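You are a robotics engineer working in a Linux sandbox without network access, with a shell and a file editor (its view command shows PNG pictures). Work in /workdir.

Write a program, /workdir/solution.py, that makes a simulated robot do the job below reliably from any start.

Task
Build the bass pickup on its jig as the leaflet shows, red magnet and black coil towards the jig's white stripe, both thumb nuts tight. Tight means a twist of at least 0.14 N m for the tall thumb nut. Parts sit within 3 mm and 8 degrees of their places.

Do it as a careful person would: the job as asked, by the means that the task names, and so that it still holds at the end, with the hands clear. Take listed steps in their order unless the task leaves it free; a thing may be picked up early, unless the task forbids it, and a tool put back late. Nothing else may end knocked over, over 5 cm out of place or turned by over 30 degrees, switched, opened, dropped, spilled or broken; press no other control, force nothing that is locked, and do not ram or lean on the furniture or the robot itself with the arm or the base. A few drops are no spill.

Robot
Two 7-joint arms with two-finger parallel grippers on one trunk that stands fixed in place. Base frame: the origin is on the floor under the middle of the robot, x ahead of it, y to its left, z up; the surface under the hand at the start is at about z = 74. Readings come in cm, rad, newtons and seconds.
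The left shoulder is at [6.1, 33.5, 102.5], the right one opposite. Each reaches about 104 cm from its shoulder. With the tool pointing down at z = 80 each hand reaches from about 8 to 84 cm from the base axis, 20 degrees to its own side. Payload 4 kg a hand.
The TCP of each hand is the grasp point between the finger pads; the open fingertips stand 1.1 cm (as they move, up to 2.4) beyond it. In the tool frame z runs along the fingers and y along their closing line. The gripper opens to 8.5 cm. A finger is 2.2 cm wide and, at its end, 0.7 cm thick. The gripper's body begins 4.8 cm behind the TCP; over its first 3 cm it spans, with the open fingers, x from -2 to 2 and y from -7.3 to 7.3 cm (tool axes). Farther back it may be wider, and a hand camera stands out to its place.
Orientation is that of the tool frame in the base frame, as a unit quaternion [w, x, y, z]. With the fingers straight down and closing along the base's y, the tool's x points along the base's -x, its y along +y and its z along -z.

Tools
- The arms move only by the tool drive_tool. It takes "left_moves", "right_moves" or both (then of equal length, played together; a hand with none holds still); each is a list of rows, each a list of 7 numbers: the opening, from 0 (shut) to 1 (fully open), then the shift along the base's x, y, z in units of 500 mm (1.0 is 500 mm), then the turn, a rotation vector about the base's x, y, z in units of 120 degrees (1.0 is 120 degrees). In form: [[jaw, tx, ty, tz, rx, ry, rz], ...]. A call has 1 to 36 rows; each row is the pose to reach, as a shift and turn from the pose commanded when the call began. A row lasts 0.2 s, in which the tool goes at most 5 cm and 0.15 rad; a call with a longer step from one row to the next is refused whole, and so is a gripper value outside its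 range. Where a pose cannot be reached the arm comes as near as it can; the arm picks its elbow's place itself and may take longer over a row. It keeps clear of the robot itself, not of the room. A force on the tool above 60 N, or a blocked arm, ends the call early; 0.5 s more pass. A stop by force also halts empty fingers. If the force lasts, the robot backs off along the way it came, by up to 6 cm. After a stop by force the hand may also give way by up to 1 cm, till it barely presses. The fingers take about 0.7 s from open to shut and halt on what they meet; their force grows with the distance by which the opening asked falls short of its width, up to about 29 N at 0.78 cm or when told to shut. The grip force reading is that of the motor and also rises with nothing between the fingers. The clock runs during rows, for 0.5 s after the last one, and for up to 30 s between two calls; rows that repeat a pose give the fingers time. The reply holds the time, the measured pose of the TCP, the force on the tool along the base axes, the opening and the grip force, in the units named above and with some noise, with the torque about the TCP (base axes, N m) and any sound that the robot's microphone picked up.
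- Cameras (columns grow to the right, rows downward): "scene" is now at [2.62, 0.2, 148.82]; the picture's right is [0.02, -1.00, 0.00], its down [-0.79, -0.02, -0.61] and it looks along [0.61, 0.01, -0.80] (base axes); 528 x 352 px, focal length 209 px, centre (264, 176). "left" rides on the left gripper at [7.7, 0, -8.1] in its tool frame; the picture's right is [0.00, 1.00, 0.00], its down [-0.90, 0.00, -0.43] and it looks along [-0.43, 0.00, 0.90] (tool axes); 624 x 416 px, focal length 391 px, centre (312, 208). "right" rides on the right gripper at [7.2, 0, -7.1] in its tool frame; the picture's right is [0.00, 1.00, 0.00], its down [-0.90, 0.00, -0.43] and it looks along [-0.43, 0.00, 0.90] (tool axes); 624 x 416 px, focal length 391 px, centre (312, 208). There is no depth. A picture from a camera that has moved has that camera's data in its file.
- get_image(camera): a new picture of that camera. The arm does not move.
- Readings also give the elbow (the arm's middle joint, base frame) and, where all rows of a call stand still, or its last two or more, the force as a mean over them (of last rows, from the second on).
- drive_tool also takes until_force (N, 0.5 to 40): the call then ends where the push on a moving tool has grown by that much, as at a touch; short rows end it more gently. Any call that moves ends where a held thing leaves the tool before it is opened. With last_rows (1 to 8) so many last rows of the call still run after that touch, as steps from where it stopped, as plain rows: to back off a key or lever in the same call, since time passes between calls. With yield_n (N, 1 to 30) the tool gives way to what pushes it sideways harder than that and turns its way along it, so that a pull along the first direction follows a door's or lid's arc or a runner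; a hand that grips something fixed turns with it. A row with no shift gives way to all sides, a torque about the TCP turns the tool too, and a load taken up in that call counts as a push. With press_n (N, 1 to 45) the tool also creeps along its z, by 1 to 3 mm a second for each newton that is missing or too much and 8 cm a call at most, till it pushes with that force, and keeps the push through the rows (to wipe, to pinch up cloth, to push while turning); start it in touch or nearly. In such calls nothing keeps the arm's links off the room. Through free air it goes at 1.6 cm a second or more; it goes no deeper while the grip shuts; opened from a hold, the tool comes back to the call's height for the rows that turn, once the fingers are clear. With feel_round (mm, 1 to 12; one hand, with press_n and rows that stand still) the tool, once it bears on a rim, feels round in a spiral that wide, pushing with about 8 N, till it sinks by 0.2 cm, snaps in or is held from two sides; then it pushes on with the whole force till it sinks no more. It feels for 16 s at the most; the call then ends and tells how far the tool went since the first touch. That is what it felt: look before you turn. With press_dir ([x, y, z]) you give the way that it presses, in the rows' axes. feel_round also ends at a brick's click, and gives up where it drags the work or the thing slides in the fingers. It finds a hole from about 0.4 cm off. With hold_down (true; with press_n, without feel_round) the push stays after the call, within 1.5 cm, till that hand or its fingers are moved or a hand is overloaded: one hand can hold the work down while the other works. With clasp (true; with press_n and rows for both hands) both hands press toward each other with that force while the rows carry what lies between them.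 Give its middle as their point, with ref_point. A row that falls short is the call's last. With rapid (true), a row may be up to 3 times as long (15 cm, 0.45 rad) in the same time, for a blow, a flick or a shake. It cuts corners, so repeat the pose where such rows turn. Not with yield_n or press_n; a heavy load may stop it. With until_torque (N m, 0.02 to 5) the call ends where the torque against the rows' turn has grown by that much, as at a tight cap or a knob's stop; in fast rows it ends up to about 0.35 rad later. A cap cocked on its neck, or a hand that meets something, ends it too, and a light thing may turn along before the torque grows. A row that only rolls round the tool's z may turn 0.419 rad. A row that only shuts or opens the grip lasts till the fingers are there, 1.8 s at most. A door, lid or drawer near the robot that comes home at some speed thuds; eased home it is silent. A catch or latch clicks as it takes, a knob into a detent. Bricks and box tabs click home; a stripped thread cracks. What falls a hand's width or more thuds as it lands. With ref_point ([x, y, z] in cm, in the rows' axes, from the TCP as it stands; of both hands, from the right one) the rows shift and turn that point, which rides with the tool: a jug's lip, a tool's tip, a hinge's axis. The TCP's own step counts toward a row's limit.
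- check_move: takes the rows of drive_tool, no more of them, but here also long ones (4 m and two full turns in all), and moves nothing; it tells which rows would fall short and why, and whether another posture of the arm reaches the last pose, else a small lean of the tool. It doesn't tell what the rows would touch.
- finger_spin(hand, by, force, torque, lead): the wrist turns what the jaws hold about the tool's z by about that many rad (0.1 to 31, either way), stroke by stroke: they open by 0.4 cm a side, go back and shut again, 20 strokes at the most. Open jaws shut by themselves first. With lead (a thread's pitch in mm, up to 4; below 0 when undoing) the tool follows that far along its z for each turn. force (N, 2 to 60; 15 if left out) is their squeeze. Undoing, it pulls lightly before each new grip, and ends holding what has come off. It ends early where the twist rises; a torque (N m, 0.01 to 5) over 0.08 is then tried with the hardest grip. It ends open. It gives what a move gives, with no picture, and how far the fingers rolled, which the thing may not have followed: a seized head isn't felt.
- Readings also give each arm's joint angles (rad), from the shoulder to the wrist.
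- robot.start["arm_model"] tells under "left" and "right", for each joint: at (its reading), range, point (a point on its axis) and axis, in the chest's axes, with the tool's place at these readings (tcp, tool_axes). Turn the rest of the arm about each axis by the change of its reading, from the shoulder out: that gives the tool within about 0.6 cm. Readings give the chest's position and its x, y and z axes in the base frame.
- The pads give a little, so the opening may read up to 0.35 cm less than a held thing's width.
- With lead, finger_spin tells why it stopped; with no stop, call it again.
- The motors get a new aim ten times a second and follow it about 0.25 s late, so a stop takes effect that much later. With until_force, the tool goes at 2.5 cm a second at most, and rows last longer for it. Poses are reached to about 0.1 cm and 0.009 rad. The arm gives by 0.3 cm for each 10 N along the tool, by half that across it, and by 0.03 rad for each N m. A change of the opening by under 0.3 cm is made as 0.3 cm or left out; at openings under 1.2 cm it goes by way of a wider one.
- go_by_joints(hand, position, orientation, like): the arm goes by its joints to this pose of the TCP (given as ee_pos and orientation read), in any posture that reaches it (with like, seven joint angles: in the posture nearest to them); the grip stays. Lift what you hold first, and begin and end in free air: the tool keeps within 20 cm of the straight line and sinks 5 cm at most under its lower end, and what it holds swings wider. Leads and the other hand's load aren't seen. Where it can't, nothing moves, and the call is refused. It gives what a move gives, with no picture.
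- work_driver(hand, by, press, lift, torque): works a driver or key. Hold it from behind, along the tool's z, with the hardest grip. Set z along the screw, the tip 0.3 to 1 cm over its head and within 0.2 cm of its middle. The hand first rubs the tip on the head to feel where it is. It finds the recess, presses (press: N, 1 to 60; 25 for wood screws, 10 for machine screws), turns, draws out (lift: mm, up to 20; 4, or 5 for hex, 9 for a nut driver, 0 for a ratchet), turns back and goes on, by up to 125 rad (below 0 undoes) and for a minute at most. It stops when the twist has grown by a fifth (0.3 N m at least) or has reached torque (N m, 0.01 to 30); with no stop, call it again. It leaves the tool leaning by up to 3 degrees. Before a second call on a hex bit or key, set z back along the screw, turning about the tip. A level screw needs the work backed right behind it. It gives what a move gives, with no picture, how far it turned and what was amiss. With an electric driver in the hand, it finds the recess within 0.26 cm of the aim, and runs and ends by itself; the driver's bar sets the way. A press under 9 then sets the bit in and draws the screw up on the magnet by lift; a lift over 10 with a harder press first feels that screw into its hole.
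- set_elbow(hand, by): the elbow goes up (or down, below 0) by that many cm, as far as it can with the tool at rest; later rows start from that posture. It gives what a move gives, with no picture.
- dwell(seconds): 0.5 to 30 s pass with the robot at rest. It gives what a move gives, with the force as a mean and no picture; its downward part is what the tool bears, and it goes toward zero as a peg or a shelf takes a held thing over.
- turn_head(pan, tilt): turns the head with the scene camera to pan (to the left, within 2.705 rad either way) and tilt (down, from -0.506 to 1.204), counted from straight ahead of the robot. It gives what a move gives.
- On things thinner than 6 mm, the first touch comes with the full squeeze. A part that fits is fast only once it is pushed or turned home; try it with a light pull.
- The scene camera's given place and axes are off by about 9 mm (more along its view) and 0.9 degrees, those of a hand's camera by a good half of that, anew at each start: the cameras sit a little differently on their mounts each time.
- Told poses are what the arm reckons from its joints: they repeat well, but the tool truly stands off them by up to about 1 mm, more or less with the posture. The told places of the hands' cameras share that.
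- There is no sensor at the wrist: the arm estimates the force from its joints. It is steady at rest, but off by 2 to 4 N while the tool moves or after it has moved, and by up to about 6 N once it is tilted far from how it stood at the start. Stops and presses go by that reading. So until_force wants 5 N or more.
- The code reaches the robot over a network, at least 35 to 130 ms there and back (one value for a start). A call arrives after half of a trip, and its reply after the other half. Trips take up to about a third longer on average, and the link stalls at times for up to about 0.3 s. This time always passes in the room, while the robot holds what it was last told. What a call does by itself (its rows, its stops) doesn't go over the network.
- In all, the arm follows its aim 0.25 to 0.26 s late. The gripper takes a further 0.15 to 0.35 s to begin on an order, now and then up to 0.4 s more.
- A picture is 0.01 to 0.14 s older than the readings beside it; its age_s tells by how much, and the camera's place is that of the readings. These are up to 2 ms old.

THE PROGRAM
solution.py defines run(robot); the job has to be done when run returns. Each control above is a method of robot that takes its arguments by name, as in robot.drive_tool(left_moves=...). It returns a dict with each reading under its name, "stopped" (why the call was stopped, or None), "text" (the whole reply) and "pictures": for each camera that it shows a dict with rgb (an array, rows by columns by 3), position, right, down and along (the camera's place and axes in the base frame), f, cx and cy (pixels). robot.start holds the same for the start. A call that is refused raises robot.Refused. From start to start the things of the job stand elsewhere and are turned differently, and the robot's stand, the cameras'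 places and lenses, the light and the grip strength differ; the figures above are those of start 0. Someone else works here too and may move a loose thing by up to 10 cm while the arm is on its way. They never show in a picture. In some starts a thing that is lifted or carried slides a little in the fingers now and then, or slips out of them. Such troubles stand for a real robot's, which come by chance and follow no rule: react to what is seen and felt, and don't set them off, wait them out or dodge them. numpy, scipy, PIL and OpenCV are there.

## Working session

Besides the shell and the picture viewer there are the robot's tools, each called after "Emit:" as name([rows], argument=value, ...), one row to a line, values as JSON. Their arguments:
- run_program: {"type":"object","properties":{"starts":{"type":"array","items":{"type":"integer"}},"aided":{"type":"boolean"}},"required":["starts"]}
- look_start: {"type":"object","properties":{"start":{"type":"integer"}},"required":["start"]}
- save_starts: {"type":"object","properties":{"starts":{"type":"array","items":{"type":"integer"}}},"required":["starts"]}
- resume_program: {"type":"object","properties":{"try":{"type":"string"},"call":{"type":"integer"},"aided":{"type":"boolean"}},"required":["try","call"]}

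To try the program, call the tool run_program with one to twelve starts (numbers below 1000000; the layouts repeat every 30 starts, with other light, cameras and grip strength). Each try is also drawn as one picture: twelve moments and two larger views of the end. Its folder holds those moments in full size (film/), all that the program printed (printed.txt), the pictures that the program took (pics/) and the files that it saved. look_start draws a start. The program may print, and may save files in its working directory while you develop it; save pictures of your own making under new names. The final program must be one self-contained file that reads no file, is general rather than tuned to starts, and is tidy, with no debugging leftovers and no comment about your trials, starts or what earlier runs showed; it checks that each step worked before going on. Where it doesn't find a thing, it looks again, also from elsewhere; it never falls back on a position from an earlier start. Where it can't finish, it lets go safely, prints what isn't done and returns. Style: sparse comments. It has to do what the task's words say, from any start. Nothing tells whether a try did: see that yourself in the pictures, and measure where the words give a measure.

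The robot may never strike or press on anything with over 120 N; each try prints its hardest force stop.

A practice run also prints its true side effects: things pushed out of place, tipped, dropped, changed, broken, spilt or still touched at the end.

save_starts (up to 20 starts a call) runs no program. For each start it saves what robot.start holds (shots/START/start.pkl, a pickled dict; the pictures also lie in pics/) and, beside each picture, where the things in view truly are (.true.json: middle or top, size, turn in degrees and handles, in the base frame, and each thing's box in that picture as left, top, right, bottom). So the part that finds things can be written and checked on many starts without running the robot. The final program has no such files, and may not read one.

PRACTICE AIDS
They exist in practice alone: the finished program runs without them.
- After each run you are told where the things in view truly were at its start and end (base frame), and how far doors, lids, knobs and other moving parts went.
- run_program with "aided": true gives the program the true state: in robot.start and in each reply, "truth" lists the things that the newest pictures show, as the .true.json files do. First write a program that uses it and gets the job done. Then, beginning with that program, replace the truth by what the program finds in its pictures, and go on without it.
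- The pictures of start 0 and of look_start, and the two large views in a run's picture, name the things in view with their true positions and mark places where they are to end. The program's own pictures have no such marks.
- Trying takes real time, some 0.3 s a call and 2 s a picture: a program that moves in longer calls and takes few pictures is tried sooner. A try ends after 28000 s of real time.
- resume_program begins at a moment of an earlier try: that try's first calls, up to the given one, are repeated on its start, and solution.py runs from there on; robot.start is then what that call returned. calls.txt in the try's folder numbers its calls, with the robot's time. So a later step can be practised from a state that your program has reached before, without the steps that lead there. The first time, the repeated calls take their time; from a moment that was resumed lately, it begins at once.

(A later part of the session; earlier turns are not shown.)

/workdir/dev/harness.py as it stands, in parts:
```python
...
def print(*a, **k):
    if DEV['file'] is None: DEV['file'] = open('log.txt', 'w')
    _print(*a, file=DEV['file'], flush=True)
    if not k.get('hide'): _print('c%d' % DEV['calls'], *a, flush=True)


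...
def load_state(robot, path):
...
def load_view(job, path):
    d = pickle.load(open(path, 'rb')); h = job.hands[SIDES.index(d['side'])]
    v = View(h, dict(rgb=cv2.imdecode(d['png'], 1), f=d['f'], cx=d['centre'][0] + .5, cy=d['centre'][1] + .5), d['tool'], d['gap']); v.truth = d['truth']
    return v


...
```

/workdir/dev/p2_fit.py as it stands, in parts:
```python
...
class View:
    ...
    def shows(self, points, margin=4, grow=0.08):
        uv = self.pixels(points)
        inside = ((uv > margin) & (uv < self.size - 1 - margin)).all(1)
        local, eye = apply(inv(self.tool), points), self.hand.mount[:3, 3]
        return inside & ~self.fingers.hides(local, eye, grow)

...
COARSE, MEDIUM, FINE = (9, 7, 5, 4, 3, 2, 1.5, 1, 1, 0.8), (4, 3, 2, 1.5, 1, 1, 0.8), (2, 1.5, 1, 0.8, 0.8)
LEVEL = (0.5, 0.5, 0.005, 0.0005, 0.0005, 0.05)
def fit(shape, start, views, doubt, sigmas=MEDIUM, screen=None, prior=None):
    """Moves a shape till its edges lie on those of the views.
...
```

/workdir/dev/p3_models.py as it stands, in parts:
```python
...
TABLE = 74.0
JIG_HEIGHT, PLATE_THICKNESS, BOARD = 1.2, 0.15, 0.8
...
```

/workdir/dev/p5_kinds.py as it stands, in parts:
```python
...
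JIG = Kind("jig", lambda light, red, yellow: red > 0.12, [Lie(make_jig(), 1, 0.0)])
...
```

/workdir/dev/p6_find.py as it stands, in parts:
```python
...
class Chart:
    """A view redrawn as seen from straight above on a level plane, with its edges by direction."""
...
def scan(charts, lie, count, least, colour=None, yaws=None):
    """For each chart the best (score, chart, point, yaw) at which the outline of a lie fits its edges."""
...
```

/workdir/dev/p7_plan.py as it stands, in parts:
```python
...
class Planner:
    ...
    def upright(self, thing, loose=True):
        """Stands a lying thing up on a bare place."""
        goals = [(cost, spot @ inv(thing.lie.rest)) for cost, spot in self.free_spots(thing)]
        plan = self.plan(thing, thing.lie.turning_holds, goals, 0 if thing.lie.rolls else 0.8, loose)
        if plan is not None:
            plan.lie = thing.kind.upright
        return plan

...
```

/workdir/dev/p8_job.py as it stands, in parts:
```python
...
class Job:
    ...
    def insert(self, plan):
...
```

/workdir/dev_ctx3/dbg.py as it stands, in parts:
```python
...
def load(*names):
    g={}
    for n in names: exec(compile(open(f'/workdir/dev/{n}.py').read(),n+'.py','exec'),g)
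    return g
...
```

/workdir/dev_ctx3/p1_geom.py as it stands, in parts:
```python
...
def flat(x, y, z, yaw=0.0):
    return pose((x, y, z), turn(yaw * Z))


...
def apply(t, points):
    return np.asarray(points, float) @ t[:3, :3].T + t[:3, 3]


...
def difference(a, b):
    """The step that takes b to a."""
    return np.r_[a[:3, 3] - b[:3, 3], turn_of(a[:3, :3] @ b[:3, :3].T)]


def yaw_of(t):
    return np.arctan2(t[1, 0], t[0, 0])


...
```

```bash
cd /workdir; head -c 29000 dev/p8_job.py
```

```text
# ---------------------------------------------------------------- the job

TOUCH = 6.5
TIGHT, TWIST = 0.14, 0.25
RUN = THREAD_START - THREAD_END


class Job:
    def __init__(self, robot):
        self.robot = robot
        self.hands = self.left, self.right = [Hand(robot, side) for side in SIDES]
        self.room = Room()
        self.planner = Planner(self.room, self.hands)
        self.out = list(self.hands)
        self.seats, self.tight = [], set()
        self.doubts, self.last_seen = [], {}

    def park(self, hand):
        if hand in self.out:
            hand.travel(upright((30, 38 * hand.sign, TABLE + 26), np.pi), self.room.free_for(hand, FULL_GAP), FULL_GAP)
            self.out.remove(hand)

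    def go(self, hand, target, gap=None):
        self.park(self.left if hand is self.right else self.right)
        self.out = [hand]
        hand.travel(target, self.room.free_for(hand, gap), gap)

    # ------------------------------------------------------------ looking

    def view_of(self, hand, point, distance, ways):
        """A picture of a point from the first of the (yaw, slant) ways that the arm can take, or None."""
        free = self.room.free_for(hand, FULL_GAP, 1.5)
        for yaw, slant in ways:
            target = hand.aimed(np.asarray(point, float), distance, np.radians(yaw), slant)
            posture = hand.arm.posture(target)
            if posture is not None and posture[1] < 0.8 and free(target):
                try:
                    self.go(hand, target, FULL_GAP)
                except Trouble as trouble:
                    log("no view", trouble)
                    continue
                return hand.look()
        return None

    def views_round(self, point, distance, count=3):
        """Pictures of a point from different sides."""
        views = []
        for hand in sorted(self.hands, key=lambda hand: hand not in self.out):
            inward = np.degrees(np.arctan2(*(hand.arm.shoulder - point)[1::-1]))
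            for yaws, slants in (((65, 45, 90), (0.45, 0.25, 0)), ((-65, -45, -90), (0.45, 0.25, 0)), ((0, 25, -25), (0.1, -0.2, -0.45))):
                if len(views) < count:
                    view = self.view_of(hand, point, distance, [(inward + yaw, slant) for slant in slants for yaw in yaws])
                    views += [view] * (view is not None)
            if len(views) >= 2:
                break
        return views

    def sweep(self, hand, places, distance, yaw=180):
        ways = [(yaw, 0), (yaw, -0.2), (yaw - 30, 0), (yaw + 30, 0), (180, -0.45)]
        views = [self.view_of(hand, (x, y, self.room.table), distance, ways) for x, y in places]
        return [view for view in views if view is not None]

    def survey(self, shift):
        """Finds the jig, how the cameras sit, and all that lies on the table."""
        room, views = self.room, []
        for hand, ys in ((self.left, (22, 0)), (self.right, (-44, -22))):
            places = [(x + shift, y - shift) for y, way in zip(ys, (1, -1)) for x in (38, 51, 64, 76)[::way]]
            own = self.sweep(hand, places, 34)
            hand.grey = np.median(np.vstack([view.greys for view in own]), 0)
            views += own
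        found = scan([Chart(view, TABLE + JIG_HEIGHT) for view in views], JIG.upright, 1, 0.2, JIG.colour)
        if not found:
            raise Trouble("the jig is not in sight")
        jig = flat(*found[0][2], found[0][3])
        room.jig = Thing(JIG, JIG.upright, jig)
        for hand in self.hands:
            own = [view for view in views if view.hand is hand and view.shows(room.jig.outline).mean() > 0.6]
            for yaws, slants in (((180, 150, 210), (0.3, 0.15, 0)), ((90, 120), (0.6, 0.45, 0.3, 0.15, 0)),
                                 ((270, 300, 240), (0.6, 0.75, 0.45, 0.3))):
                own.append(self.view_of(hand, jig[:3, 3], 22 + abs(shift), itertools.product(yaws, slants)))
            room.jig.pose = calibrate(hand, [view for view in own if view is not None], jig)
        room.table = room.jig.position[2] - JIG_HEIGHT
        seats = {JIG: Seat(JIG, None, room.jig.pose)}
        seats[JIG].fill(room.jig, room.jig.pose)
        for kind, base, place in LEAFLET:
            seats[kind] = Seat(kind, seats[base], room.jig.pose @ pose(place))
            self.seats.append(seats[kind])
        room.find_all(views)
        log("surveyed", room.jig.position, survey=(self, views))

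    def look_again(self, point):
        """Brings what is known of the things round a point up to date."""
        room = self.room
        point = np.array([*point[:2], room.table + 1])
        views = self.views_round(point, 27)
        room.follow_boards(views)
        for thing in room.loose():
            if room.sight(thing, views) > 1.5 and room.refine(thing, views).score < (0.25 if thing.lie.rolls else 0.35):
                log("gone", thing.kind.name, thing.score, thing.position)
                self.lose(thing)
        waiting = [seat for seat in self.seats if seat.thing is None]
        for seat in waiting:
            if seat.kind is waiting[0].kind and room.missing(seat.kind):
                result = self.sits(seat, views)[1]
                if result.score > 0.3 and colour_share(Thing(seat.kind, seat.kind.upright, result.pose), views) > 0.3:
                    self.check(seat)
        for kind in PARTS:
            room.add_things(kind, views, point, 20, 0.06)
        placed = [seat for seat in self.seats if seat.thing is not None]
        for seat in placed if not any(map(room.missing, PARTS)) else ():
            if seat.kind.lies is placed[-1].kind.lies and room.sight(seat.thing, views) > 1.5:
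                if not self.sits(seat, views)[0] and not self.check(seat):
                    room.add_things(seat.kind, views, point, 20, 0.06)
        log("looked again", point, [room.missing(kind) for kind in PARTS], views=views, items=[(thing.lie.shape, thing.pose) for thing in room.loose()])

    def lose(self, thing, where=None):
        self.room.forget(thing)
        self.tight.discard(thing.seat)
        self.last_seen[thing.kind] = thing.position if where is None else where

    def search(self, kind, round_number):
        """Goes over the whole table for a missing part, from where it was last seen, closer each round."""
        room = self.room
        start = self.last_seen.get(kind, room.jig.position)[:2]
        shift, yaw = ((0, 180), (5, 225), (-4, 135))[round_number % 3]
        places = sorted(itertools.product(np.arange(31, 90, 11) + shift, np.arange(-62, 32, 15) - shift),
                        key=lambda place: np.linalg.norm(place - start))
        views = []
        while places and not room.loose(kind):
            hand = self.left if places[0][1] > 0 else self.right
            batch = sorted([place for place in places if (place[1] > 0) == (hand is self.left)][:6])
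            places = [place for place in places if place not in batch]
            views = views[-6:] + self.sweep(hand, batch, 28 - 2 * min(round_number, 2), yaw)
            room.add_things(kind, views, leniency=0.04 * min(round_number + 1, 3))

    def sits(self, seat, views):
        """Whether the views show a seat's part in its place on the jig, and the fit."""
        room, lie, jig = self.room, seat.kind.upright, self.room.jig
        seen = fit(jig.lie.shape, jig.pose, views, (0.1, 0.1, 0.08, 0.002, 0.002, 0.004), MEDIUM, room.solids([jig], furniture=False))
        error = seen.pose @ inv(jig.pose) if seen.score > 0.3 else np.eye(4)
        start = error @ (seat.pose if seat.thing is None else seat.thing.pose)
        turns = (0.03, 0.03, 0.03) if lie.radius > 3 else (0.01, 0.01, 0.001)
        screen = Shape().add(room.solids([seat.thing], furniture=False), error, edges=False)
        result = fit(lie.shape, start, views, (0.12, 0.12, 0.25, *turns), MEDIUM, screen)
        result.pose = inv(error) @ result.pose
        off = np.linalg.norm((result.pose[:3, 3] - seat.position)[:2])
        heights = apply(result.pose, lie.outline)[:, 2] - apply(seat.pose, lie.outline)[:, 2]
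        skew = abs(wrap(yaw_of(result.pose) - yaw_of(seat.pose), np.pi)) * (lie.radius > 3)
        proud = 0.27 if seat.kind is not COVER else 0.2 if seat.tries < 4 else 0.4
        log("sits", seat.kind.name, result.score, result.seen, result.pose[:3, 3] - seat.position, heights.min(), heights.max(), skew, "jig", seen.score, difference(seen.pose, jig.pose)[:3])
        return (result.score > (0.35 if seat.kind is POLE else 0.42) and off < 0.25 and skew < 0.07
                and heights.max() < proud and heights.min() > -0.27 - RUN * (seat.kind is NUT)), result

    def views_over(self, hand, tool, *steps):
        """Pictures from over a tool pose, for each (rise, step aside, gap) for which there is room."""
        way = tool[:3, 1] * np.sign(tool[:3, 1] @ (hand.arm.shoulder - tool[:3, 3]))
        views = []
        for rise, aside, gap in steps:
            free = self.room.free_for(hand, gap)
            for extra, offset in itertools.product((0, 1.5, 3, -1.5), (aside, -aside, aside / 2)):
                target = shifted(tool, (rise + extra) * Z + offset * way)
                if free(target) and hand.arm.posture(target) is not None:
                    self.go(hand, target, gap)
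                    views.append(hand.look())
                    break
        return views

    def check(self, seat, hand=None):
        """Makes sure that a seat's part is home, by eye and in doubt by pressing on it, and notes how it is."""
        for pressed in (False, True):
            views = self.views_over(hand, hand.tool, (0, 0, FULL_GAP), (3, 6, FULL_GAP)) if hand else []
            if len(views) < 2:
                views += self.views_round(seat.position, 20, 2)
            home, result = self.sits(seat, views)
            log("check", home, views=views, items=[(seat.kind.upright.shape, result.pose, self.room.solids([seat.thing]))], truth=seat)
            nearly = np.linalg.norm((result.pose[:3, 3] - seat.position)[:2]) < 0.35 and result.pose[2, 2] > 0.98
            if home or pressed or not nearly or result.score < 0.2 or seat.kind in (PLATE, NUT):
                break
            hand, height = self.press(seat)
            if abs(height) < 0.17 and seat.kind is not COVER:
                home = True
                break
        thing = seat.thing or Thing(seat.kind, seat.kind.upright, seat.pose)
        self.lose(thing)
        if home:
            self.room.things.append(thing)
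            seat.fill(thing, result.pose)
        elif result.score > 0.5:
            self.room.things.append(Thing(seat.kind, seat.kind.upright, result.pose, result.score))
        return home

    def inspect(self, plan):
        """Looks at a thing from close by. False if it does not lie quite as was thought."""
        room, thing, hand = self.room, plan.thing, plan.hand
        before, lie = thing.pose, thing.lie
        views = self.views_over(hand, plan.grasp, (8, 6, FULL_GAP), (3.5, 0, plan.opening))
        if not views or np.linalg.norm((hand.tool[:3, 3] - plan.grasp[:3, 3])[:2]) > 0.6:
            raise Trouble(f"there is no room over the {thing.kind.name}")
        starts = [before] + [room.settled(lie, before @ pose(d * X)) for d in (-0.4, 0.4) if lie.rolls]
        rivals = [room.refine(Thing(thing.kind, lie, start), views, COARSE, thing) for start in starts]
        best = max(rivals, key=lambda rival: rival.score)
        last = fit(lie.shape, best.pose, views[-1:], np.ones(6), (), room.solids([thing])).score
        log("inspect", thing.kind.name, [r.score for r in rivals], last, difference(best.pose, before), [room.refine(Thing(thing.kind, other, before), views, COARSE, thing).score for other in MAGNET_LIES if lie in MAGNET_LIES], views=views, items=[(lie.shape, best.pose)], truth=thing)
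        if min(last, best.score) < (0.22 if lie.rolls else 0.33):
            room.phantoms.append(thing)
            self.lose(thing)
            raise Trouble(f"the {thing.kind.name} is not where it was seen")
        thing.pose, thing.score = best.pose, best.score
        moved = difference(thing.pose, before)
        return np.linalg.norm(moved[:3]) < 0.5 and np.linalg.norm(moved[3:]) < 0.12

    # ------------------------------------------------------------ handling

    def pick(self, plan):
        thing, hand, hold, tool = plan.thing, plan.hand, plan.hold, plan.grasp
        up = unit(Z - tool[:3, 1] * tool[2, 1])
        over = shifted(tool, min(thing.outline[:, 2].max() - thing.position[2] + 0.6, 3) * up)
        hand.drive(between(hand.tool, over, 0.5) + between(over, tool, 0.3), rest=2, until_force=TOUCH)
        log("descended", difference(hand.tool, tool), bool(hand.stopped), hand.gap)
        if hand.stopped and (hand.tool[:3, 3] - tool[:3, 3]) @ up > 0.2:
            raise Trouble(f"the fingers met something over the {thing.kind.name}")
        if np.linalg.norm(difference(hand.tool, tool)[:3]) > 0.1 and not hand.stopped:
            hand.move(tool, until_force=TOUCH)
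        hand.grip(0)
        log("gripped", hand.gap, hold.width, hand.reading["gripper_force"], hand.reading["force"])
        if not max(hold.width - 0.4, hold.width / 2) < hand.gap < hold.width + 0.3:
            hand.grip(plan.opening)
            raise Trouble(f"the fingers missed the {thing.kind.name}")
        if thing.lie in MAGNET_LIES and hold.width < 2 and not self.gauge(hand, thing):
            hand.grip(plan.opening)
            hand.move(over, shift=0.5)
            return False
        thing.pose = thing.pose @ plan.twin
        slack = apply(inv(hand.tool), tool[:3, 3]) * (1, 0, 1)
        hand.load = Load(thing, shifted(inv(hold.tool), slack), hand.gap)
        hand.carry(between(hand.tool, shifted(hand.tool, 1.2 * up), 0.4) + [shifted(hand.tool, 2.0 * up)])
        return True

    @staticmethod
    def gauge(hand, magnet):
        """Tells by its width whether a magnet lies flat or on its side. False if that is not as was thought."""
        gaps = []
        for _ in range(4):
            hand.grip(0)
            gaps.append(hand.gap)
        log("gauged", gaps)
        before, magnet.lie = magnet.lie, MAGNET_LIES[0 if np.mean(gaps) > 1.045 else 1]
        return magnet.lie is before

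    def slide(self, plan):
        hand, over = plan.hand, shifted(plan.grasp, 1.2 * Z)
        hand.drive(between(hand.tool, over, 0.5) + between(over, shifted(plan.grasp, -0.7 * Z), 0.15), until_force=TOUCH)
        log("touched", bool(hand.stopped), difference(hand.tool, plan.grasp))
        end = plan.goal @ plan.twin @ plan.hold.tool
        hand.drive(between(hand.tool, pose((*end[:2, 3], hand.tool[2, 3]), end[:3, :3]), 0.25, 0.03), press_n=8, press_dir=[0, 0, -1])
        log("slid", hand.stopped, difference(hand.tool, end), hand.reading["force"])
        hand.move(shifted(hand.tool, 4 * Z), shift=0.8)
        self.lose(plan.thing, plan.goal[:3, 3])
        self.look_again(plan.goal[:3, 3])

    @staticmethod
    def see_load(hand, view, wide):
        """Finds how the load sits in the fingers, in which it may have slid."""
        load = hand.load
        shifts, turns = ((0.25, 0.06, 0.15), (0.012, 0.08, 0.012)) if wide else ((0.12, 0.05, 0.08), (0.008, 0.04, 0.008))
        if load.thing.kind is PLATE:
            turns = (0.05, turns[1], turns[1])
        doubt, held = turned_doubt(view.tool, shifts, turns), view.tool @ load.pose
        best = fit(load.thing.lie.shape, held, [view], doubt, COARSE if wide else MEDIUM)
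        pads = view.tool @ pose((tip(load.width) - 0.5) * Z)
        slides = [pose(d * axis) for d in (-0.7, 0.7) for axis in (X, Z)] + [pose(rotation=turn(a * Y)) for a in (-0.4, -0.2, 0.2, 0.4)]
        for slide in slides if wide or best.score < load.score - 0.1 else ():
            other = fit(load.thing.lie.shape, pads @ slide @ inv(pads) @ held, [view], doubt, COARSE)
            if other.score > best.score + 0.04 and other.seen > 0.7 * best.seen:
                best = other
        log("load", best.score, best.seen, difference(inv(view.tool) @ best.pose, load.pose))
        load.pose, load.score = inv(view.tool) @ best.pose, best.score
        if best.score < 0.3:
            log("askew", views=[view], items=[(load.thing.lie.shape, best.pose)])
            raise Trouble(f"the {load.thing.kind.name} sits askew in the fingers")

    def see_base(self, hand, view, base):
        """How the thing that takes the load stands off its own seat, as this view shows it."""
        screen = self.room.solids([base, hand.load.thing], furniture=False)
        screen.add(hand.load.thing.lie.shape, view.tool @ hand.load.pose, edges=False)
        result = fit(base.lie.shape, base.pose, [view], (0.15, 0.15, 0.03, 0.002, 0.002, 0.01), MEDIUM, screen)
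        seat = base.seat.pose
        t = flat(*result.pose[:3, 3], yaw_of(seat) + wrap(yaw_of(result.pose) - yaw_of(seat), np.pi))
        log("base", result.score, result.seen, difference(t, seat), views=[view], items=[(hand.load.thing.lie.shape, view.tool @ hand.load.pose, None), (base.lie.shape, result.pose, screen)])
        return t @ inv(seat)

    def align(self, plan):
        """Brings the load just over its seat, by what one picture shows of both, and returns the goal."""
        hand, load, kind = plan.hand, plan.hand.load, plan.thing.kind
        height = kind.entry + 1.2 + 0.08 * kind.upright.radius
        self.go(hand, shifted(plan.goal, height * Z) @ load.tool)
        for k in range(4):
            view = hand.look()
            self.see_load(hand, view, k == 0)
            goal = self.see_base(hand, view, plan.seat.base.thing) @ plan.goal
            error = difference(shifted(goal, height * Z), view.tool @ load.pose)
            log("error", error)
            if k and np.linalg.norm(error[:2]) < 0.07 and np.linalg.norm(error[3:]) * kind.upright.radius < 0.08:
                break
            level, height = shifted(goal, height * Z) @ load.tool, kind.entry + 0.3
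            hand.carry(between(hand.tool, level, 0.3, 0.03) + between(level, shifted(goal, height * Z) @ load.tool, 0.3), until_force=TOUCH)
        return goal

    def insert(self, plan):
        hand, load, kind = plan.hand, plan.hand.load, plan.thing.kind

        def height():
            return (hand.tool @ load.pose)[2, 3] - goal[2, 3]

        for _ in range(3):
            goal = self.align(plan)
            drop = self.planner.least_drop(goal @ load.tool, load.width, kind.drop, self.room.solids([load.thing]))
            drop = plan.drop if drop is None else drop
            for feelings in range(3):
                hand.carry(between(hand.tool, shifted(goal, (drop or -0.15) * Z) @ load.tool, 0.1), until_force=TOUCH)
                log("descent", bool(hand.stopped), height(), drop, difference(goal, hand.tool @ load.pose)[[0, 1, 3, 4, 5]], hand.reading["force"])
                before = height()
                if before < max(drop + 0.2, kind.falls_home):
                    if kind is COVER and before > 0.08:
                        self.wiggle(hand)
                        log("wiggled", height(), difference(goal, hand.tool @ load.pose))
                    return
                if feelings == 2:
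                    break
                hand.carry([hand.tool], press_n=8, feel_round=3, press_dir=[0, 0, -1])
                log("felt", hand.stopped, height(), difference(goal, hand.tool @ load.pose)[[0, 1, 3, 4, 5]])
                if height() > before - 0.12:
                    break
                goal = shifted(goal, ((hand.tool @ load.pose)[:3, 3] - goal[:3, 3]) * (1, 1, 0))
            hand.carry(between(hand.tool, shifted(hand.tool, (kind.entry + 1 - height()) * Z), 0.3))
        raise Trouble(f"the {kind.name} does not go into its place")

    @staticmethod
    def wiggle(hand):
        """Works a part down with a light push and small circles."""
        steps = [(0.12 * np.cos(a), 0.12 * np.sin(a), 0, 0, 0, 0.015 * np.sin(a / 3)) for a in np.arange(30) * np.pi / 5]
        hand.drive([nudged(hand.tool, np.array(step)) for step in steps] + [hand.tool], rest=2, press_n=12, press_dir=[0, 0, -1])

    @staticmethod
    def release(hand):
        load, hand.load = hand.load, None
        hand.drive([hand.tool], load.width + RELEASE, rest=2)
        hand.drive(between(hand.tool, shifted(hand.tool, 2.5 * Z), 0.5) + [shifted(hand.tool, 4 * Z)], rest=1)

    def set_down(self, hand, goal, drop, look):
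        """Puts the load on the table. False if it met something on the way down."""
        load = hand.load
        self.go(hand, shifted(goal, (drop + 1.5) * Z) @ load.tool)
        if look:
            view = hand.look()
            self.see_load(hand, view, True)
            log("held", views=[view], items=[(load.thing.lie.shape, view.tool @ load.pose)])
        level = shifted(goal, (drop + 1.5) * Z) @ load.tool
        hand.carry(between(hand.tool, level, 0.3, 0.03) + between(level, shifted(level, -1.1 * Z), 0.3), until_force=TOUCH)
        if not hand.stopped:
            hand.carry(between(hand.tool, shifted(goal, (drop - 0.03) * Z) @ load.tool, 0.08), until_force=TOUCH)
        height = (hand.tool @ load.pose)[2, 3] - goal[2, 3]
        log("set down", bool(hand.stopped), difference(goal, hand.tool @ load.pose), hand.reading["force"])
        load.thing.pose = goal
        self.release(hand)
        return height < drop + 0.4

    def reach_for(self, seat, hold, height):
        """A hand, and its pose, for a hold on a seated part that stands so much above its seat."""
        place = seat.pose if seat.thing is None else seat.thing.pose
        options = [(twist(hand, tool) + 0.6 * (hand is self.left), (hand, tool)) for hand in self.hands
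                   for tool in (shifted(place @ twin @ hold, height * Z) for twin in seat.kind.upright.twins[::3] + [flat(0, 0, 0, np.pi)])]
        best = cheapest(options, lambda option: (strain := workable(*option)) is not None and (strain, None) or None)
        if best is None:
            raise Trouble(f"no hand reaches the {seat.kind.name}")
        return best[1]

    def press(self, seat):
        """Presses a part home with shut fingers. Returns the hand, and how far the part still stands proud."""
        hand, tool = self.reach_for(seat, upright((0, 0, seat.kind.upright.top + tip(0)), 0), 0)
        self.go(hand, shifted(tool, 4.5 * Z), 0)
        hand.drive(between(hand.tool, shifted(tool, 1.5 * Z), 0.4) + between(shifted(tool, 1.5 * Z), shifted(tool, -0.6 * Z), 0.1),
                   until_force=10)
        log("pressed", seat.kind.name, hand.tool[2, 3] - tool[2, 3], bool(hand.stopped), hand.reading["force"])
        if hand.stopped and (hand.tool[2, 3] - tool[2, 3] > 0.15 or seat.kind is COVER):
            self.wiggle(hand)
            log("wiggled", hand.tool[2, 3] - tool[2, 3])
        height = hand.tool[2, 3] - tool[2, 3]
        hand.move(shifted(hand.tool, 4 * Z), shift=1.0)
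        return hand, height

    def carry_out(self, plan):
        thing, hand = plan.thing, plan.hand
        log("PLAN", thing.kind.name, thing.position, "seat" if plan.seat else "slide" if plan.level is not None else "turn" if plan.lie is not thing.lie else "aside", hand.side, plan.cost, np.degrees(plan.hold.lean), plan.hold.width, plan.opening, plan.drop, state=self)
        self.doubts = [thing.position]
        if not self.inspect(plan):
            return
        if plan.level is not None:
            self.slide(plan)
        elif self.pick(plan):
            (self.lay if plan.seat is None else self.fit_in)(plan)

    def lay(self, plan):
        thing, turning = plan.thing, plan.lie is not plan.thing.lie
        self.doubts.append(plan.goal[:3, 3])
        gently = self.set_down(plan.hand, plan.goal, plan.drop, turning)
        if turning:
            thing.pose, thing.lie = thing.pose @ thing.lie.rest, plan.lie
        if not gently:
            raise Trouble(f"the {thing.kind.name} met something as it was put down")

    def fit_in(self, plan):
        self.doubts = [plan.seat.position]
        self.insert(plan)
        plan.seat.fill(plan.thing, plan.goal)
        self.release(plan.hand)
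        if not self.check(plan.seat, plan.hand):
            raise Trouble(f"the {plan.thing.kind.name} is not home")

    def empty_hand(self, hand):
        """Puts down what a hand still holds, or notes where it lost it, and backs off."""
        load = hand.load
        for attempt in range(3):
            if not hand.holding():
                break
            place = self.planner.best_place(hand, load, self.planner.free_spots(load.thing)[8 * attempt:] + [(9.0, load.thing.pose)],
                                            0.8, self.room.solids([load.thing]))
            with contextlib.suppress(Trouble):
                if place is not None:
                    self.set_down(hand, place[1], place[2], False)
                    self.doubts.append(load.thing.position)
                    return
        if hand.holding():
            hand.carry(between(hand.tool, shifted(hand.tool, (self.room.table - hand.tool[2, 3]) * Z), 0.3), until_force=TOUCH)
        if load is not None:
            self.doubts = [(hand.tool @ load.pose)[:3, 3]]
            self.lose(load.thing, self.doubts[0])
            self.release(hand) if hand.holding() else None
            hand.load = None
        hand.move(shifted(hand.tool, 4 * Z), shift=0.8)

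    def recover(self, trouble):
        print(f"{trouble}; looking again")
        for hand in self.out:
            self.empty_hand(hand)
        doubts, self.doubts = self.doubts, []
        for point in doubts:
            self.look_again(point)

    def fill_seats(self):
        searches = collections.Counter()
        while seat := next((seat for seat in self.seats if seat.thing is None), None):
            seat.tries += 1
            if seat.tries > 16:
                raise Trouble(f"the {seat.kind.name} could not be put in its place")
            try:
                plan = self.planner.next_move(seat)
                if plan is not None:
                    self.carry_out(plan)
                elif self.room.loose(seat.kind):
                    self.doubts = [self.room.loose(seat.kind)[0].position]
                    self.room.phantoms.append(self.room.loose(seat.kind)[0])
                    self.lose(self.room.loose(seat.kind)[0])
                    raise Trouble(f"there is no way to take the {seat.kind.name}")
                elif searches[seat] < 3:
                    self.search(seat.kind, searches[seat])
                    searches[seat] += 1
                else:
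                    seat.tries = 99
            except Trouble as trouble:
                with contextlib.suppress(Trouble):
                    self.recover(trouble)

    def tighten(self, seat):
        """Runs a nut down its stud till the wrist feels the twist asked for."""
        hold, self.doubts = NUT.upright.holds[0], [seat.position]
        done = RUN if seat in self.tight else seat.position[2] - seat.thing.position[2]
        self.tight.discard(seat)
        for _ in range(7):
            hand, tool = self.reach_for(seat, hold.tool, 0)
            tool[2, 3] = seat.position[2] + hold.tool[2, 3] - min(done, RUN)
            if not hand.near(tool, 0.6, 4):
                self.go(hand, shifted(tool, 2.5 * Z), hold.width + 1.6)
            else:
                tool = pose(tool[:3, 3], upright((0, 0, 0), yaw_of(hand.tool) + np.pi)[:3, :3])
            hand.move(tool, shift=0.3, until_force=TOUCH)
            hand.move(tool, shift=0.3, until_force=TOUCH)
            reply = self.robot.finger_spin(hand=hand.side, by=20, force=15, torque=TWIST, lead=10 * THREAD_PITCH)
            hand.note(reply)
            hand.jaw = hand.gap / FULL_GAP
            done += THREAD_PITCH * reply["fingers rolled"] / (2 * np.pi)
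            log("spun", reply["fingers rolled"], hand.stopped, done, difference(hand.tool, tool), hand.gap, hand.text[hand.text.index("strokes"):])
            slipping = re.search(r"at about ([\d.]+) N m", hand.stopped or "")
            firm = "torque asked" in (hand.stopped or "") or slipping and float(slipping[1]) > 1.3 * TIGHT
            if firm:
                break
        hand.move(shifted(hand.tool, 4 * Z), shift=0.5)
        seat.thing.pose[2, 3] = seat.position[2] - min(done, RUN)
        home, result = self.sits(seat, self.views_over(hand, hand.tool, (0, 0, FULL_GAP), (3, 6, FULL_GAP)))
        log("tightened", firm, home, result.pose[2, 3] - seat.position[2], truth=seat)
        if not firm and result.pose[2, 3] > seat.position[2] - 0.1:
            self.lose(seat.thing)
            self.room.things.append(Thing(NUT, NUT.upright, result.pose))
        if not (firm and home):
            raise Trouble("a thumb nut does not come tight")
        seat.thing.pose[2, 3] = seat.position[2] - RUN
        self.tight.add(seat)

    def build(self):
        for shift in (0, -4, 4):
            try:
                self.survey(shift)
                break
        
```

```bash
cd /workdir; tail -c +29001 dev/p8_job.py; cat dev/off.py dev/sim.py dev/mo.py
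```

```text
    except Trouble as trouble:
                print(f"{trouble}; looking again")
                self.room.jig = None
        else:
            raise Trouble("the jig was not found")
        first, second = self.seats[-2:]
        for _ in range(4):
            self.fill_seats()
            try:
                for seat in (first, second, first):
                    self.tighten(seat)
                return
            except Trouble as trouble:
                with contextlib.suppress(Trouble):
                    self.recover(trouble)


def run(robot):
    job = Job(robot)
    try:
        job.build()
    except (Trouble, robot.Refused) as trouble:
        print(f"Stopped: {trouble}")
    for hand in list(job.out):
        with contextlib.suppress(Trouble, robot.Refused):
            if hand.load is not None:
                job.empty_hand(hand)
            job.park(hand)
    undone = [f"{seat.kind.name} not in place" for seat in job.seats if seat.thing is None]
    undone += ["thumb nut not tight" for seat in job.seats[-2:] if seat not in job.tight]
    print("Not done: " + ", ".join(undone or ["the whole job"]) if undone or not job.seats else "The pickup is built.")
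"""Offline helpers: survey(layout) -> job, views, truth."""
import sys; sys.path.insert(0,'/workdir'); import os, glob; os.chdir('/tmp')
from solution import *
DEV['mute']=True
def folder(n):
    return [f for f in sorted(glob.glob('/workdir/runs/02[1-4]_start*')) if int(f.split('start')[1])%30==n][0]
def kind_of(name):
    if 'board' in name: return None
    for k in PARTS:
        w=k.name.split()
        if w[0] in name and w[-1] in name: return k
def truth(n):
    f=folder(n); last=min(int(os.path.basename(p)[:-4]) for p in glob.glob(f+'/states/*')); seen=[]
    for p in glob.glob(f+'/views/*'):
        if int(os.path.basename(p)[:-4])<=last:
            for t in pickle.load(open(p,'rb'))['truth']:
                if not any(s['name']==t['name'] and np.linalg.norm(np.subtract(s['centre'],t['centre']))<.6 for s in seen): seen.append(t)
    return seen
def first_state(n):
    f=folder(n); return f+'/states/%d.pkl'%min(int(os.path.basename(p)[:-4]) for p in glob.glob(f+'/states/*'))
def survey_views(job,n):
    d=pickle.load(open(folder(n)+'/survey2.pkl','rb'))
    return [View(job.hands[SIDES.index(v['side'])],dict(rgb=cv2.imdecode(v['png'],1),f=390.9,cx=312,cy=208),v['tool'],v['gap']) for v in d['views']]
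def centre(t):
    p=t.lie.shape.edges(1000*Z)[0]; u=apply(inv(t.lie.rest),p)
    return apply(t.pose@t.lie.rest,(u.min(0)+u.max(0))/2*(0,0,1))
def compare(job,n):
    out=[]; left=list(job.room.things); worst=0
    for t in truth(n):
        k=kind_of(t['name'])
        if k is None: continue
        c=[x for x in left if x.kind is k]; x=min(c,key=lambda x:np.linalg.norm(centre(x)-t['centre'])) if c else None
        e=np.linalg.norm(centre(x)-t['centre']) if x else 99
        if e>1.2: out.append('MISS %s %s t%d'%(k.name,t['centre'],t['tilt'])); continue
        left.remove(x); tilt=np.degrees(angle_between((x.pose@x.lie.rest)[:3,2],Z))
        if e>.3 or abs(tilt-t['tilt'])>8: out.append('off %s %s e%.2f t%d/%d s%.2f'%(k.name,t['centre'],e,tilt,t['tilt'],x.score))
    out+=['FALSE %s %s l%d s%.2f'%(x.kind.name,x.position.round(1),x.kind.lies.index(x.lie),x.score) for x in left]
    return out
def resurvey(n):
    job=load_state(None,first_state(n)); room=job.room; views=survey_views(job,n)
    room.things=[]; room.furniture=Shape(); room.set_boards([])
    room.find_all(views)
    return job,views
def save_as(job,path):
    d='/tmp/st%d'%os.getpid(); os.makedirs(d,exist_ok=True); os.chdir(d); save_state(job); os.replace('states/%d.pkl'%DEV['calls'],path); os.chdir('/tmp')
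import sys; sys.path.insert(0,'/workdir/dev')
from off import *
def state(n):
    job=load_state(None,'/workdir/dev/st/%d.pkl'%n)
    if n in (1,16): job.room.loose(RED)[0].lie=MAGNET_LIES[1]
    return job
def simulate(job,name):
    out=[]; room=job.room; T=time.time()
    for seat in job.seats:
        for k in range(6):
            if seat.thing or not room.loose(seat.kind): break
            t0=time.time(); p=job.planner.next_move(seat); dt=time.time()-t0
            if p is None:
                th=room.loose(seat.kind)[0]; out.append('**NONE %s %s t%.0f'%(seat.kind.name,th.position.round(1),dt)); seat.fill(th,seat.pose); break
            th=p.thing; what='' if p.seat else 'DRAG%s'%difference(p.goal,p.level)[[0,1,5]].round(1) if p.level is not None else 'TURN' if p.lie is not th.lie else 'ASIDE'
            if (what and not (th.kind is NUT and p.cost<3 and what=='TURN')) or p.cost>2.2 or dt>5: out.append('%s %s %s c%.1f l%.0f w%.1f%s'%(th.kind.name[:4],what,p.hand.side[0],p.cost,np.degrees(p.hold.lean),p.hold.width,' t%.0f'%dt if dt>5 else ''))
            if p.seat: seat.fill(th,p.goal)
            else:
                th.pose=p.goal if p.level is None else room.settled(th.lie,p.goal)
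                if p.lie is not th.lie: th.pose,th.lie=th.pose@th.lie.rest,p.lie
        else:
            out.append('**LOOP'); seat.fill(th,seat.pose)
    print(name,'T%.0f'%(time.time()-T),'; '.join(out))
def why(job,th,holds=None):
    room=job.room
    print('==',th.kind.name,th.position,'yaw %.0f tilt %.0f'%(np.degrees(yaw_of(th.pose)),np.degrees(angle_between(th.pose[:3,2],Z))),'lie',th.kind.lies.index(th.lie))
    rows=[]
    for hand in job.hands:
        for hold in holds or th.lie.holds+th.lie.spare_holds:
            for tw in th.lie.twins[::max(1,len(th.lie.twins)//6)]:
                tool=th.pose@tw@hold.tool
                if workable(hand,tool) is None: continue
                gaps=(min(8.5,hold.width+.6),hold.width)
                parts={'furn':room.furniture,'jig':Shape().add(room.jig.lie.shape,room.jig.pose,False)}
                parts.update({o.kind.name+str(i):Shape().add(o.lie.shape,o.pose,False) for i,o in enumerate(room.things) if o is not th and np.linalg.norm(o.position-th.position)<25})
                c={k:room.clearance(tool,gaps,s)[0] for k,s in parts.items()}; c['below']=room.clearance(tool,gaps,Shape())[1]+.08
                k=min(c,key=c.get); rows.append((c[k],k,hand.side,round(np.degrees(hold.lean)),hold.width,hold.tool[:3,3]))
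    rows.sort(key=lambda r:-r[0]); print(len(rows),'reachable')
    for r in rows[:3]: print('   %.2f'%r[0],*r[1:])
if __name__=='__main__':
    for a in sys.argv[1:]: simulate(state(int(a)) if a.isdigit() else load_state(None,a),a)
import sys
from PIL import Image
# usage: mo.py run cols scale [crop x0,y0,x1,y1] files...
run,cols,scale=sys.argv[1],int(sys.argv[2]),float(sys.argv[3]); names=sys.argv[4:]; crop=None
if ',' in names[0]: crop=tuple(map(int,names[0].split(','))); names=names[1:]
import glob
run=glob.glob('/workdir/runs/%s*'%run)[0]
ims=[]
for n in names:
    im=Image.open(run+'/o%03d.jpg'%int(n)) if n.isdigit() else Image.open(glob.glob(run+'/'+n)[0]).convert('RGB')
    if im.size[0]==624: im=im.resize((1248,832),Image.BICUBIC)
    ims.append(im.crop(crop) if crop else im)
W,H=ims[0].size; rows=-(-len(ims)//cols)
m=Image.new('RGB',(W*cols,H*rows))
for i,im in enumerate(ims): m.paste(im.resize((W,H)),((i%cols)*W,(i//cols)*H))
m.resize((int(W*cols*scale),int(H*rows*scale)),Image.LANCZOS).save('/tmp/m.png')
```

```bash
cd /workdir; ls runs/025_start20; head -30 runs/025_start20/log.txt | cut -c1-200; python3 - <<'E'
import pickle,numpy as np
np.set_printoptions(precision=3,suppress=True)
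for f in ['runs/025_start20','runs/023_start50']:
    d=pickle.load(open(f+'/survey2.pkl','rb'))
    print(f,len(d['views']),[v['side'][0] for v in d['views']]); print({k:v[:3,3] for k,v in d['mounts'].items()}); print(d['jig'][:3,3],np.degrees(np.arctan2(d['jig'][1,0],d['jig'][0,0])))
E
```

```text
calls.txt
film
film.png
log.txt
o001.jpg
o002.jpg
o003.jpg
o004.jpg
o005.jpg
o006.jpg
o007.jpg
o008.jpg
o009.jpg
o010.jpg
o011.jpg
pics
printed.txt
solution.py
states
survey2.pkl
views
c52 board [57.74 16.24] -83.77 0.09 
c52 candidate cream coil 0 0.36 0.44 [ 72.06 -23.09  74.36] 
c52 candidate cream coil 0 0.36 0.34 [ 72.06 -23.09  74.36] 
c52 leaflet [75.21 42.6 ] 4.50 11.48 
c52 candidate red magnet 0 0.27 0.34 [62.86 31.88 73.97] 
c52 candidate red magnet 0 0.27 0.34 [62.87 31.88 73.97] 
c52 candidate blue magnet 0 0.40 0.44 [ 18.14 -21.14  74.13] 
c52 candidate blue magnet 0 0.40 0.34 [ 18.14 -21.14  74.13] 
c52 candidate thumb nut 1 0.46 0.36 [ 40.75 -31.17  73.97] 
c52 candidate thumb nut 1 0.46 0.26 [ 40.75 -31.17  73.97] 
c52 candidate thumb nut 1 0.18 0.26 [71.6  -3.16 73.99] 
c52 candidate pole piece 0 0.66 0.44 [ 59.95 -31.04  74.73] 
c52 candidate pole piece 0 0.52 0.44 [ 43.3  -39.74  73.96] 
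c52 candidate pole piece 0 0.40 0.44 [ 63.61 -10.67  73.97] 
c52 candidate pole piece 0 0.40 0.44 [ 56.53 -27.56  74.6 ] 
c52 candidate pole piece 1 0.33 0.36 [93.79  5.33 73.98] 
c52 candidate pole piece 1 0.28 0.36 [ 83.99 -12.22  73.98] 
c52 candidate pole piece 1 0.27 0.36 [ 93.18 -13.07  73.98] 
c52 candidate pole piece 0 0.66 0.34 [ 59.95 -31.04  74.73] 
c52 candidate pole piece 0 0.52 0.34 [ 43.3  -39.74  73.96] 
c52 candidate pole piece 0 0.40 0.34 [ 63.61 -10.67  73.97] 
c52 candidate pole piece 0 0.40 0.34 [ 56.53 -27.56  74.6 ] 
c52 candidate pole piece 1 0.37 0.26 [92.65  6.87 74.57] 
c52 candidate pole piece 1 0.33 0.26 [93.79  5.33 73.98] 
c52 candidate pole piece 1 0.33 0.26 [83.13 -9.8  73.98] 
c52 candidate pole piece 0 0.33 0.34 [92.97  5.65 73.98] 
c52 candidate pole piece 1 0.31 0.26 [84.49 -9.06 73.98] 
c52 surveyed [56.6  -5.97 75.18] 
c64 candidate base plate 0 0.76 0.44 [58.78  8.22 75.37] 
c64 PLAN base plate [58.78  8.22 75.37] seat right 0.01 0.00 0.38 2.18 0.00 
runs/025_start20 16 ['l', 'l', 'l', 'l', 'l', 'l', 'l', 'l', 'r', 'r', 'r', 'r', 'r', 'r', 'r', 'r']
{'left': array([ 8.661, -0.017, -8.83 ]), 'right': array([ 7.085,  0.778, -8.149])}
[56.601 -5.97  75.178] -90.04252755563346
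runs/023_start50 16 ['l', 'l', 'l', 'l', 'l', 'l', 'l', 'l', 'r', 'r', 'r', 'r', 'r', 'r', 'r', 'r']
{'left': array([ 8.346,  0.806, -8.489]), 'right': array([ 8.174,  0.082, -8.245])}
[56.544 -5.998 75.193] -89.89566338763275
```

```bash
cd /workdir; python3 - <<'E'
import pickle,numpy as np,cv2
d=pickle.load(open('runs/025_start20/survey2.pkl','rb'))
ims=[cv2.imdecode(v['png'],1) for v in d['views']]
m=np.vstack([np.hstack(ims[i:i+4]) for i in range(0,16,4)])
cv2.imwrite('/tmp/m.png',cv2.resize(m,None,fx=.6,fy=.6,interpolation=cv2.INTER_AREA)[:,:,::-1])
E
ls runs/025_start20/views | sort -n | head -30 | tr '\n' ' '; ls runs/025_start20/pics | head; cat runs/025_start20/pics/$(ls runs/025_start20/pics | grep json | head -1)
```

```text
5.pkl 7.pkl 9.pkl 11.pkl 13.pkl 15.pkl 17.pkl 19.pkl 22.pkl 24.pkl 26.pkl 28.pkl 30.pkl 32.pkl 34.pkl 36.pkl 39.pkl 41.pkl 44.pkl 47.pkl 49.pkl 52.pkl 54.pkl 56.pkl 58.pkl 60.pkl 62.pkl 64.pkl 66.pkl 68.pkl 000_left.json
000_left.png
000_right.json
000_right.png
000_scene.json
000_scene.png
007_left.json
007_left.png
009_left.json
009_left.png
{"position": [37.79, 7.46, 112.35], "right": [-0.0004, 1.0, 0.0012], "down": [0.9023, -0.0002, 0.4311], "along": [0.4311, 0.0013, -0.9023], "f": 390.9, "cx": 312.0, "cy": 208.0, "age_s": 0.038}
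```

View /tmp/m.png

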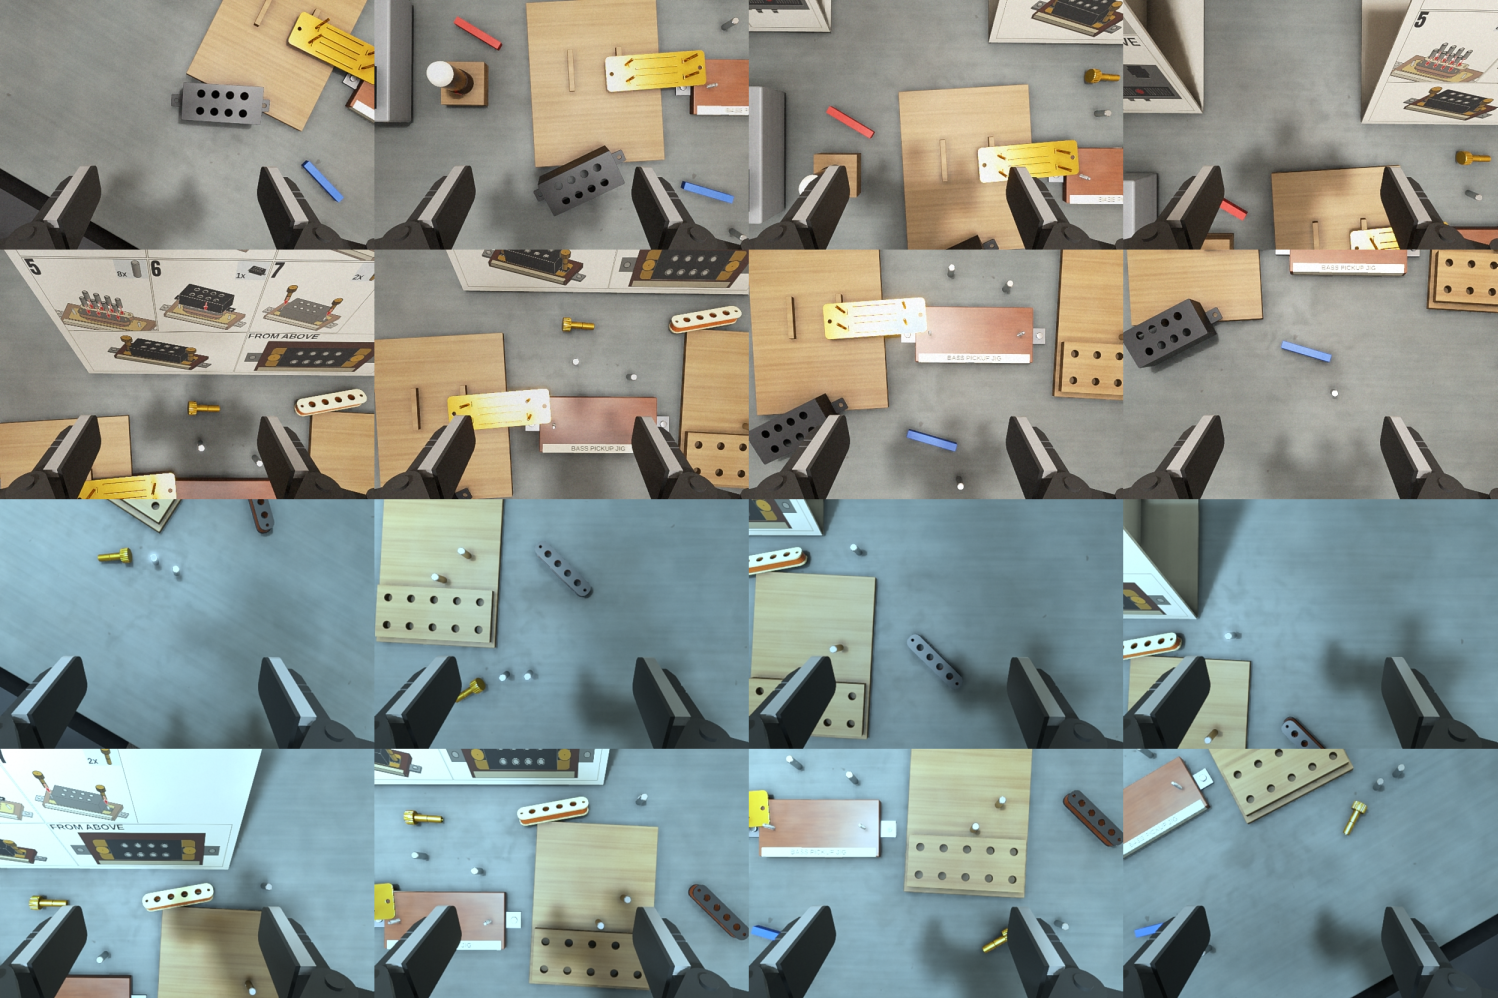

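```bash
cd /workdir; cat > /tmp/a.py <<'E'
import sys; sys.path.insert(0,'/workdir/dev')
from off import *
f='/workdir/runs/025_start20'
job=load_state(None,f+'/states/52.pkl')
print([h.grey for h in job.hands])
for c in (5,7,9,11,13,15,17,19,22,24,26,28,30,32,34,36,39,41,44,47,49,52):
    v=load_view(job,f+'/views/%d.pkl'%c)
    s=v.rgb[:300:4,::4].reshape(-1,3)
    tj=[t for t in v.truth if 'jig' in t['name']]
    r=fit(JIG.upright.shape,job.room.jig.pose,[v],LEVEL,FINE)
    print(c,v.hand.side,np.median(s,0),len(v.greys),v.light,'jig %.2f %.2f'%(r.score,r.seen),difference(r.pose,job.room.jig.pose))
print(tj)
E
OMP_NUM_THREADS=1 timeout 300 python3 /tmp/a.py
```

```text
c52 [array([147., 148., 141.]), array([172., 178., 158.])]
c52 5 left [147. 148. 138.] 8750 145.0 jig 0.08 0.36 [ 0.1  -0.15  0.    0.   -0.   -0.01]
c52 7 left [153. 149. 134.] 6641 139.0 jig 0.12 0.54 [-0.   -0.37  0.    0.    0.    0.  ]
c52 9 left [153. 150. 138.] 8031 143.0 jig 0.08 0.58 [ 0.11 -0.14 -0.   -0.   -0.   -0.01]
c52 11 left [149. 148. 140.] 8433 146.0 jig 0.00 0.00 [0. 0. 0. 0. 0. 0.]
c52 13 left [158.  153.  140.5] 7681 141.0 jig 0.12 0.14 [ 0.28 -0.07  0.    0.    0.    0.04]
c52 15 left [157. 151. 128.] 6436 143.0 jig 0.17 0.79 [ 0.07  0.15  0.    0.    0.   -0.02]
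c52 17 left [196. 168. 136.] 4918 161.0 jig 0.15 1.00 [ 0.07 -0.2   0.   -0.   -0.   -0.01]
c52 19 left [162. 161. 147.] 8697 159.0 jig 0.22 0.67 [-0.    0.05 -0.    0.    0.   -0.01]
c52 22 right [130. 164. 177.] 272 150.0 jig 0.00 0.00 [0. 0. 0. 0. 0. 0.]
c52 24 right [117. 147. 157.] 1470 193.5 jig 0.00 0.00 [0. 0. 0. 0. 0. 0.]
c52 26 right [112. 141. 152.] 2536 190.0 jig 0.00 0.00 [0. 0. 0. 0. 0. 0.]
c52 28 right [115. 145. 156.] 2012 102.0 jig 0.00 0.00 [0. 0. 0. 0. 0. 0.]
c52 30 right [145.  181.  194.5] 1331 128.0 jig 0.91 0.11 [ 0.04  0.05 -0.    0.   -0.    0.  ]
c52 32 right [143. 172. 178.] 3128 180.0 jig 0.64 0.70 [-0.    0.02 -0.   -0.    0.   -0.  ]
c52 34 right [146. 178. 174.] 3413 188.0 jig 0.64 0.95 [-0.   -0.01 -0.    0.    0.    0.  ]
c52 36 right [119. 150. 160.] 1978 170.0 jig 0.80 0.64 [ 0.01  0.02 -0.    0.   -0.   -0.  ]
c52 39 left [167. 158. 132.] 5319 155.0 jig 0.14 1.00 [-0.01 -0.06 -0.    0.   -0.    0.  ]
c52 41 left [143. 139. 130.] 8772 141.0 jig 0.13 0.93 [ 0.02 -0.13  0.   -0.   -0.    0.  ]
c52 44 left [152. 147. 138.] 8477 151.0 jig 0.14 1.00 [ 0.05  0.04 -0.    0.    0.    0.  ]
c52 47 right [138. 167. 155.] 4416 161.0 jig 0.65 0.97 [-0.01  0.    0.   -0.    0.   -0.  ]
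c52 49 right [130.  158.  169.5] 1733 135.0 jig 0.64 0.88 [-0.02 -0.    0.   -0.    0.    0.  ]
c52 52 right [127. 143. 144.] 3014 91.0 jig 0.66 0.97 [ 0.01 -0.02  0.    0.    0.    0.  ]
c52 []
```

```bash
cd /workdir; cat > /tmp/a.py <<'E'
import sys; sys.path.insert(0,'/workdir/dev')
from off import *
f='/workdir/runs/025_start20'
job=load_state(None,f+'/states/52.pkl')
for h in job.hands: h.mount=h.nominal.copy()
V={c:load_view(job,f+'/views/%d.pkl'%c) for c in (5,7,9,11,13,15,17,19,22,24,26,28,30,32,34,36,39,41,44,47,49,52)}
views=[v for c,v in V.items() if c<37]
found=scan([Chart(view, TABLE + JIG_HEIGHT) for view in views], JIG.upright, 1, 0.2, JIG.colour)
for s,ch,p,y in found: print(round(s,2),ch.view.hand.side,p,np.degrees(y))
jig=flat(*found[0][2],found[0][3]); lie=JIG.upright
for c,view in V.items():
    if view.hand.side=='left' and (c>37 or view.shows(apply(jig,lie.outline)).mean()>.6):
        fo=scan([Chart(view, jig[2, 3], jig[:3, 3], 14)], lie, 1, 0.1, yaws=yaw_of(jig) + np.array([-0.025, 0, 0.025]))
        start = flat(*fo[0][2], fo[0][3])
        r=fit(lie.shape, start, [view], (0.5, 0.5, 0.8, 0.03, 0.03, 0.03), COARSE)
        print(c,fo[0][0],fo[0][2],np.degrees(fo[0][3]),r.score,difference(r.pose,job.room.jig.pose))
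E
OMP_NUM_THREADS=1 timeout 300 python3 /tmp/a.py
```

```text
c52 0.32 left [56.62 -4.94 75.2 ] 268.55615
c52 0.3 right [57.3  -3.93 75.2 ] 270.48126
c52 0.29 right [57.55 -5.79 75.2 ] 270.48126
c52 0.29 left [57.05 -5.35 75.2 ] 270.48126
c52 0.26 left [83.6  7.4 75.2] 156.89839
c52 0.26 left [60.38 22.77 75.2 ] 183.85025
c52 0.24 left [85.45 15.27 75.2 ] 214.6524
c52 0.23 left [53.74 22.33 75.2 ] 183.85025
c52 15 0.31150672 [57.05 -1.37 75.2 ] -90.011444 0.3674758491105852 [ 0.51  4.53  0.53  0.05 -0.06 -0.03]
c52 17 0.32158232 [56.62 -4.94 75.2 ] -91.44385 0.6808364923214132 [ 0.09  0.53 -1.15  0.   -0.02 -0.01]
c52 39 0.360091 [56.76 -4.94 75.2 ] -90.011444 0.6794505961342281 [-0.22  0.49 -0.99  0.01  0.01 -0.01]
c52 41 0.33712268 [57.19 -5.72 75.2 ] -91.44385 0.6654650693860641 [ 0.43  0.47 -0.81 -0.01  0.   -0.01]
c52 44 0.3160602 [56.19 -7.52 75.2 ] -91.44385 0.4512988228743626 [-0.54 -2.09 -0.73 -0.02  0.01 -0.01]
```

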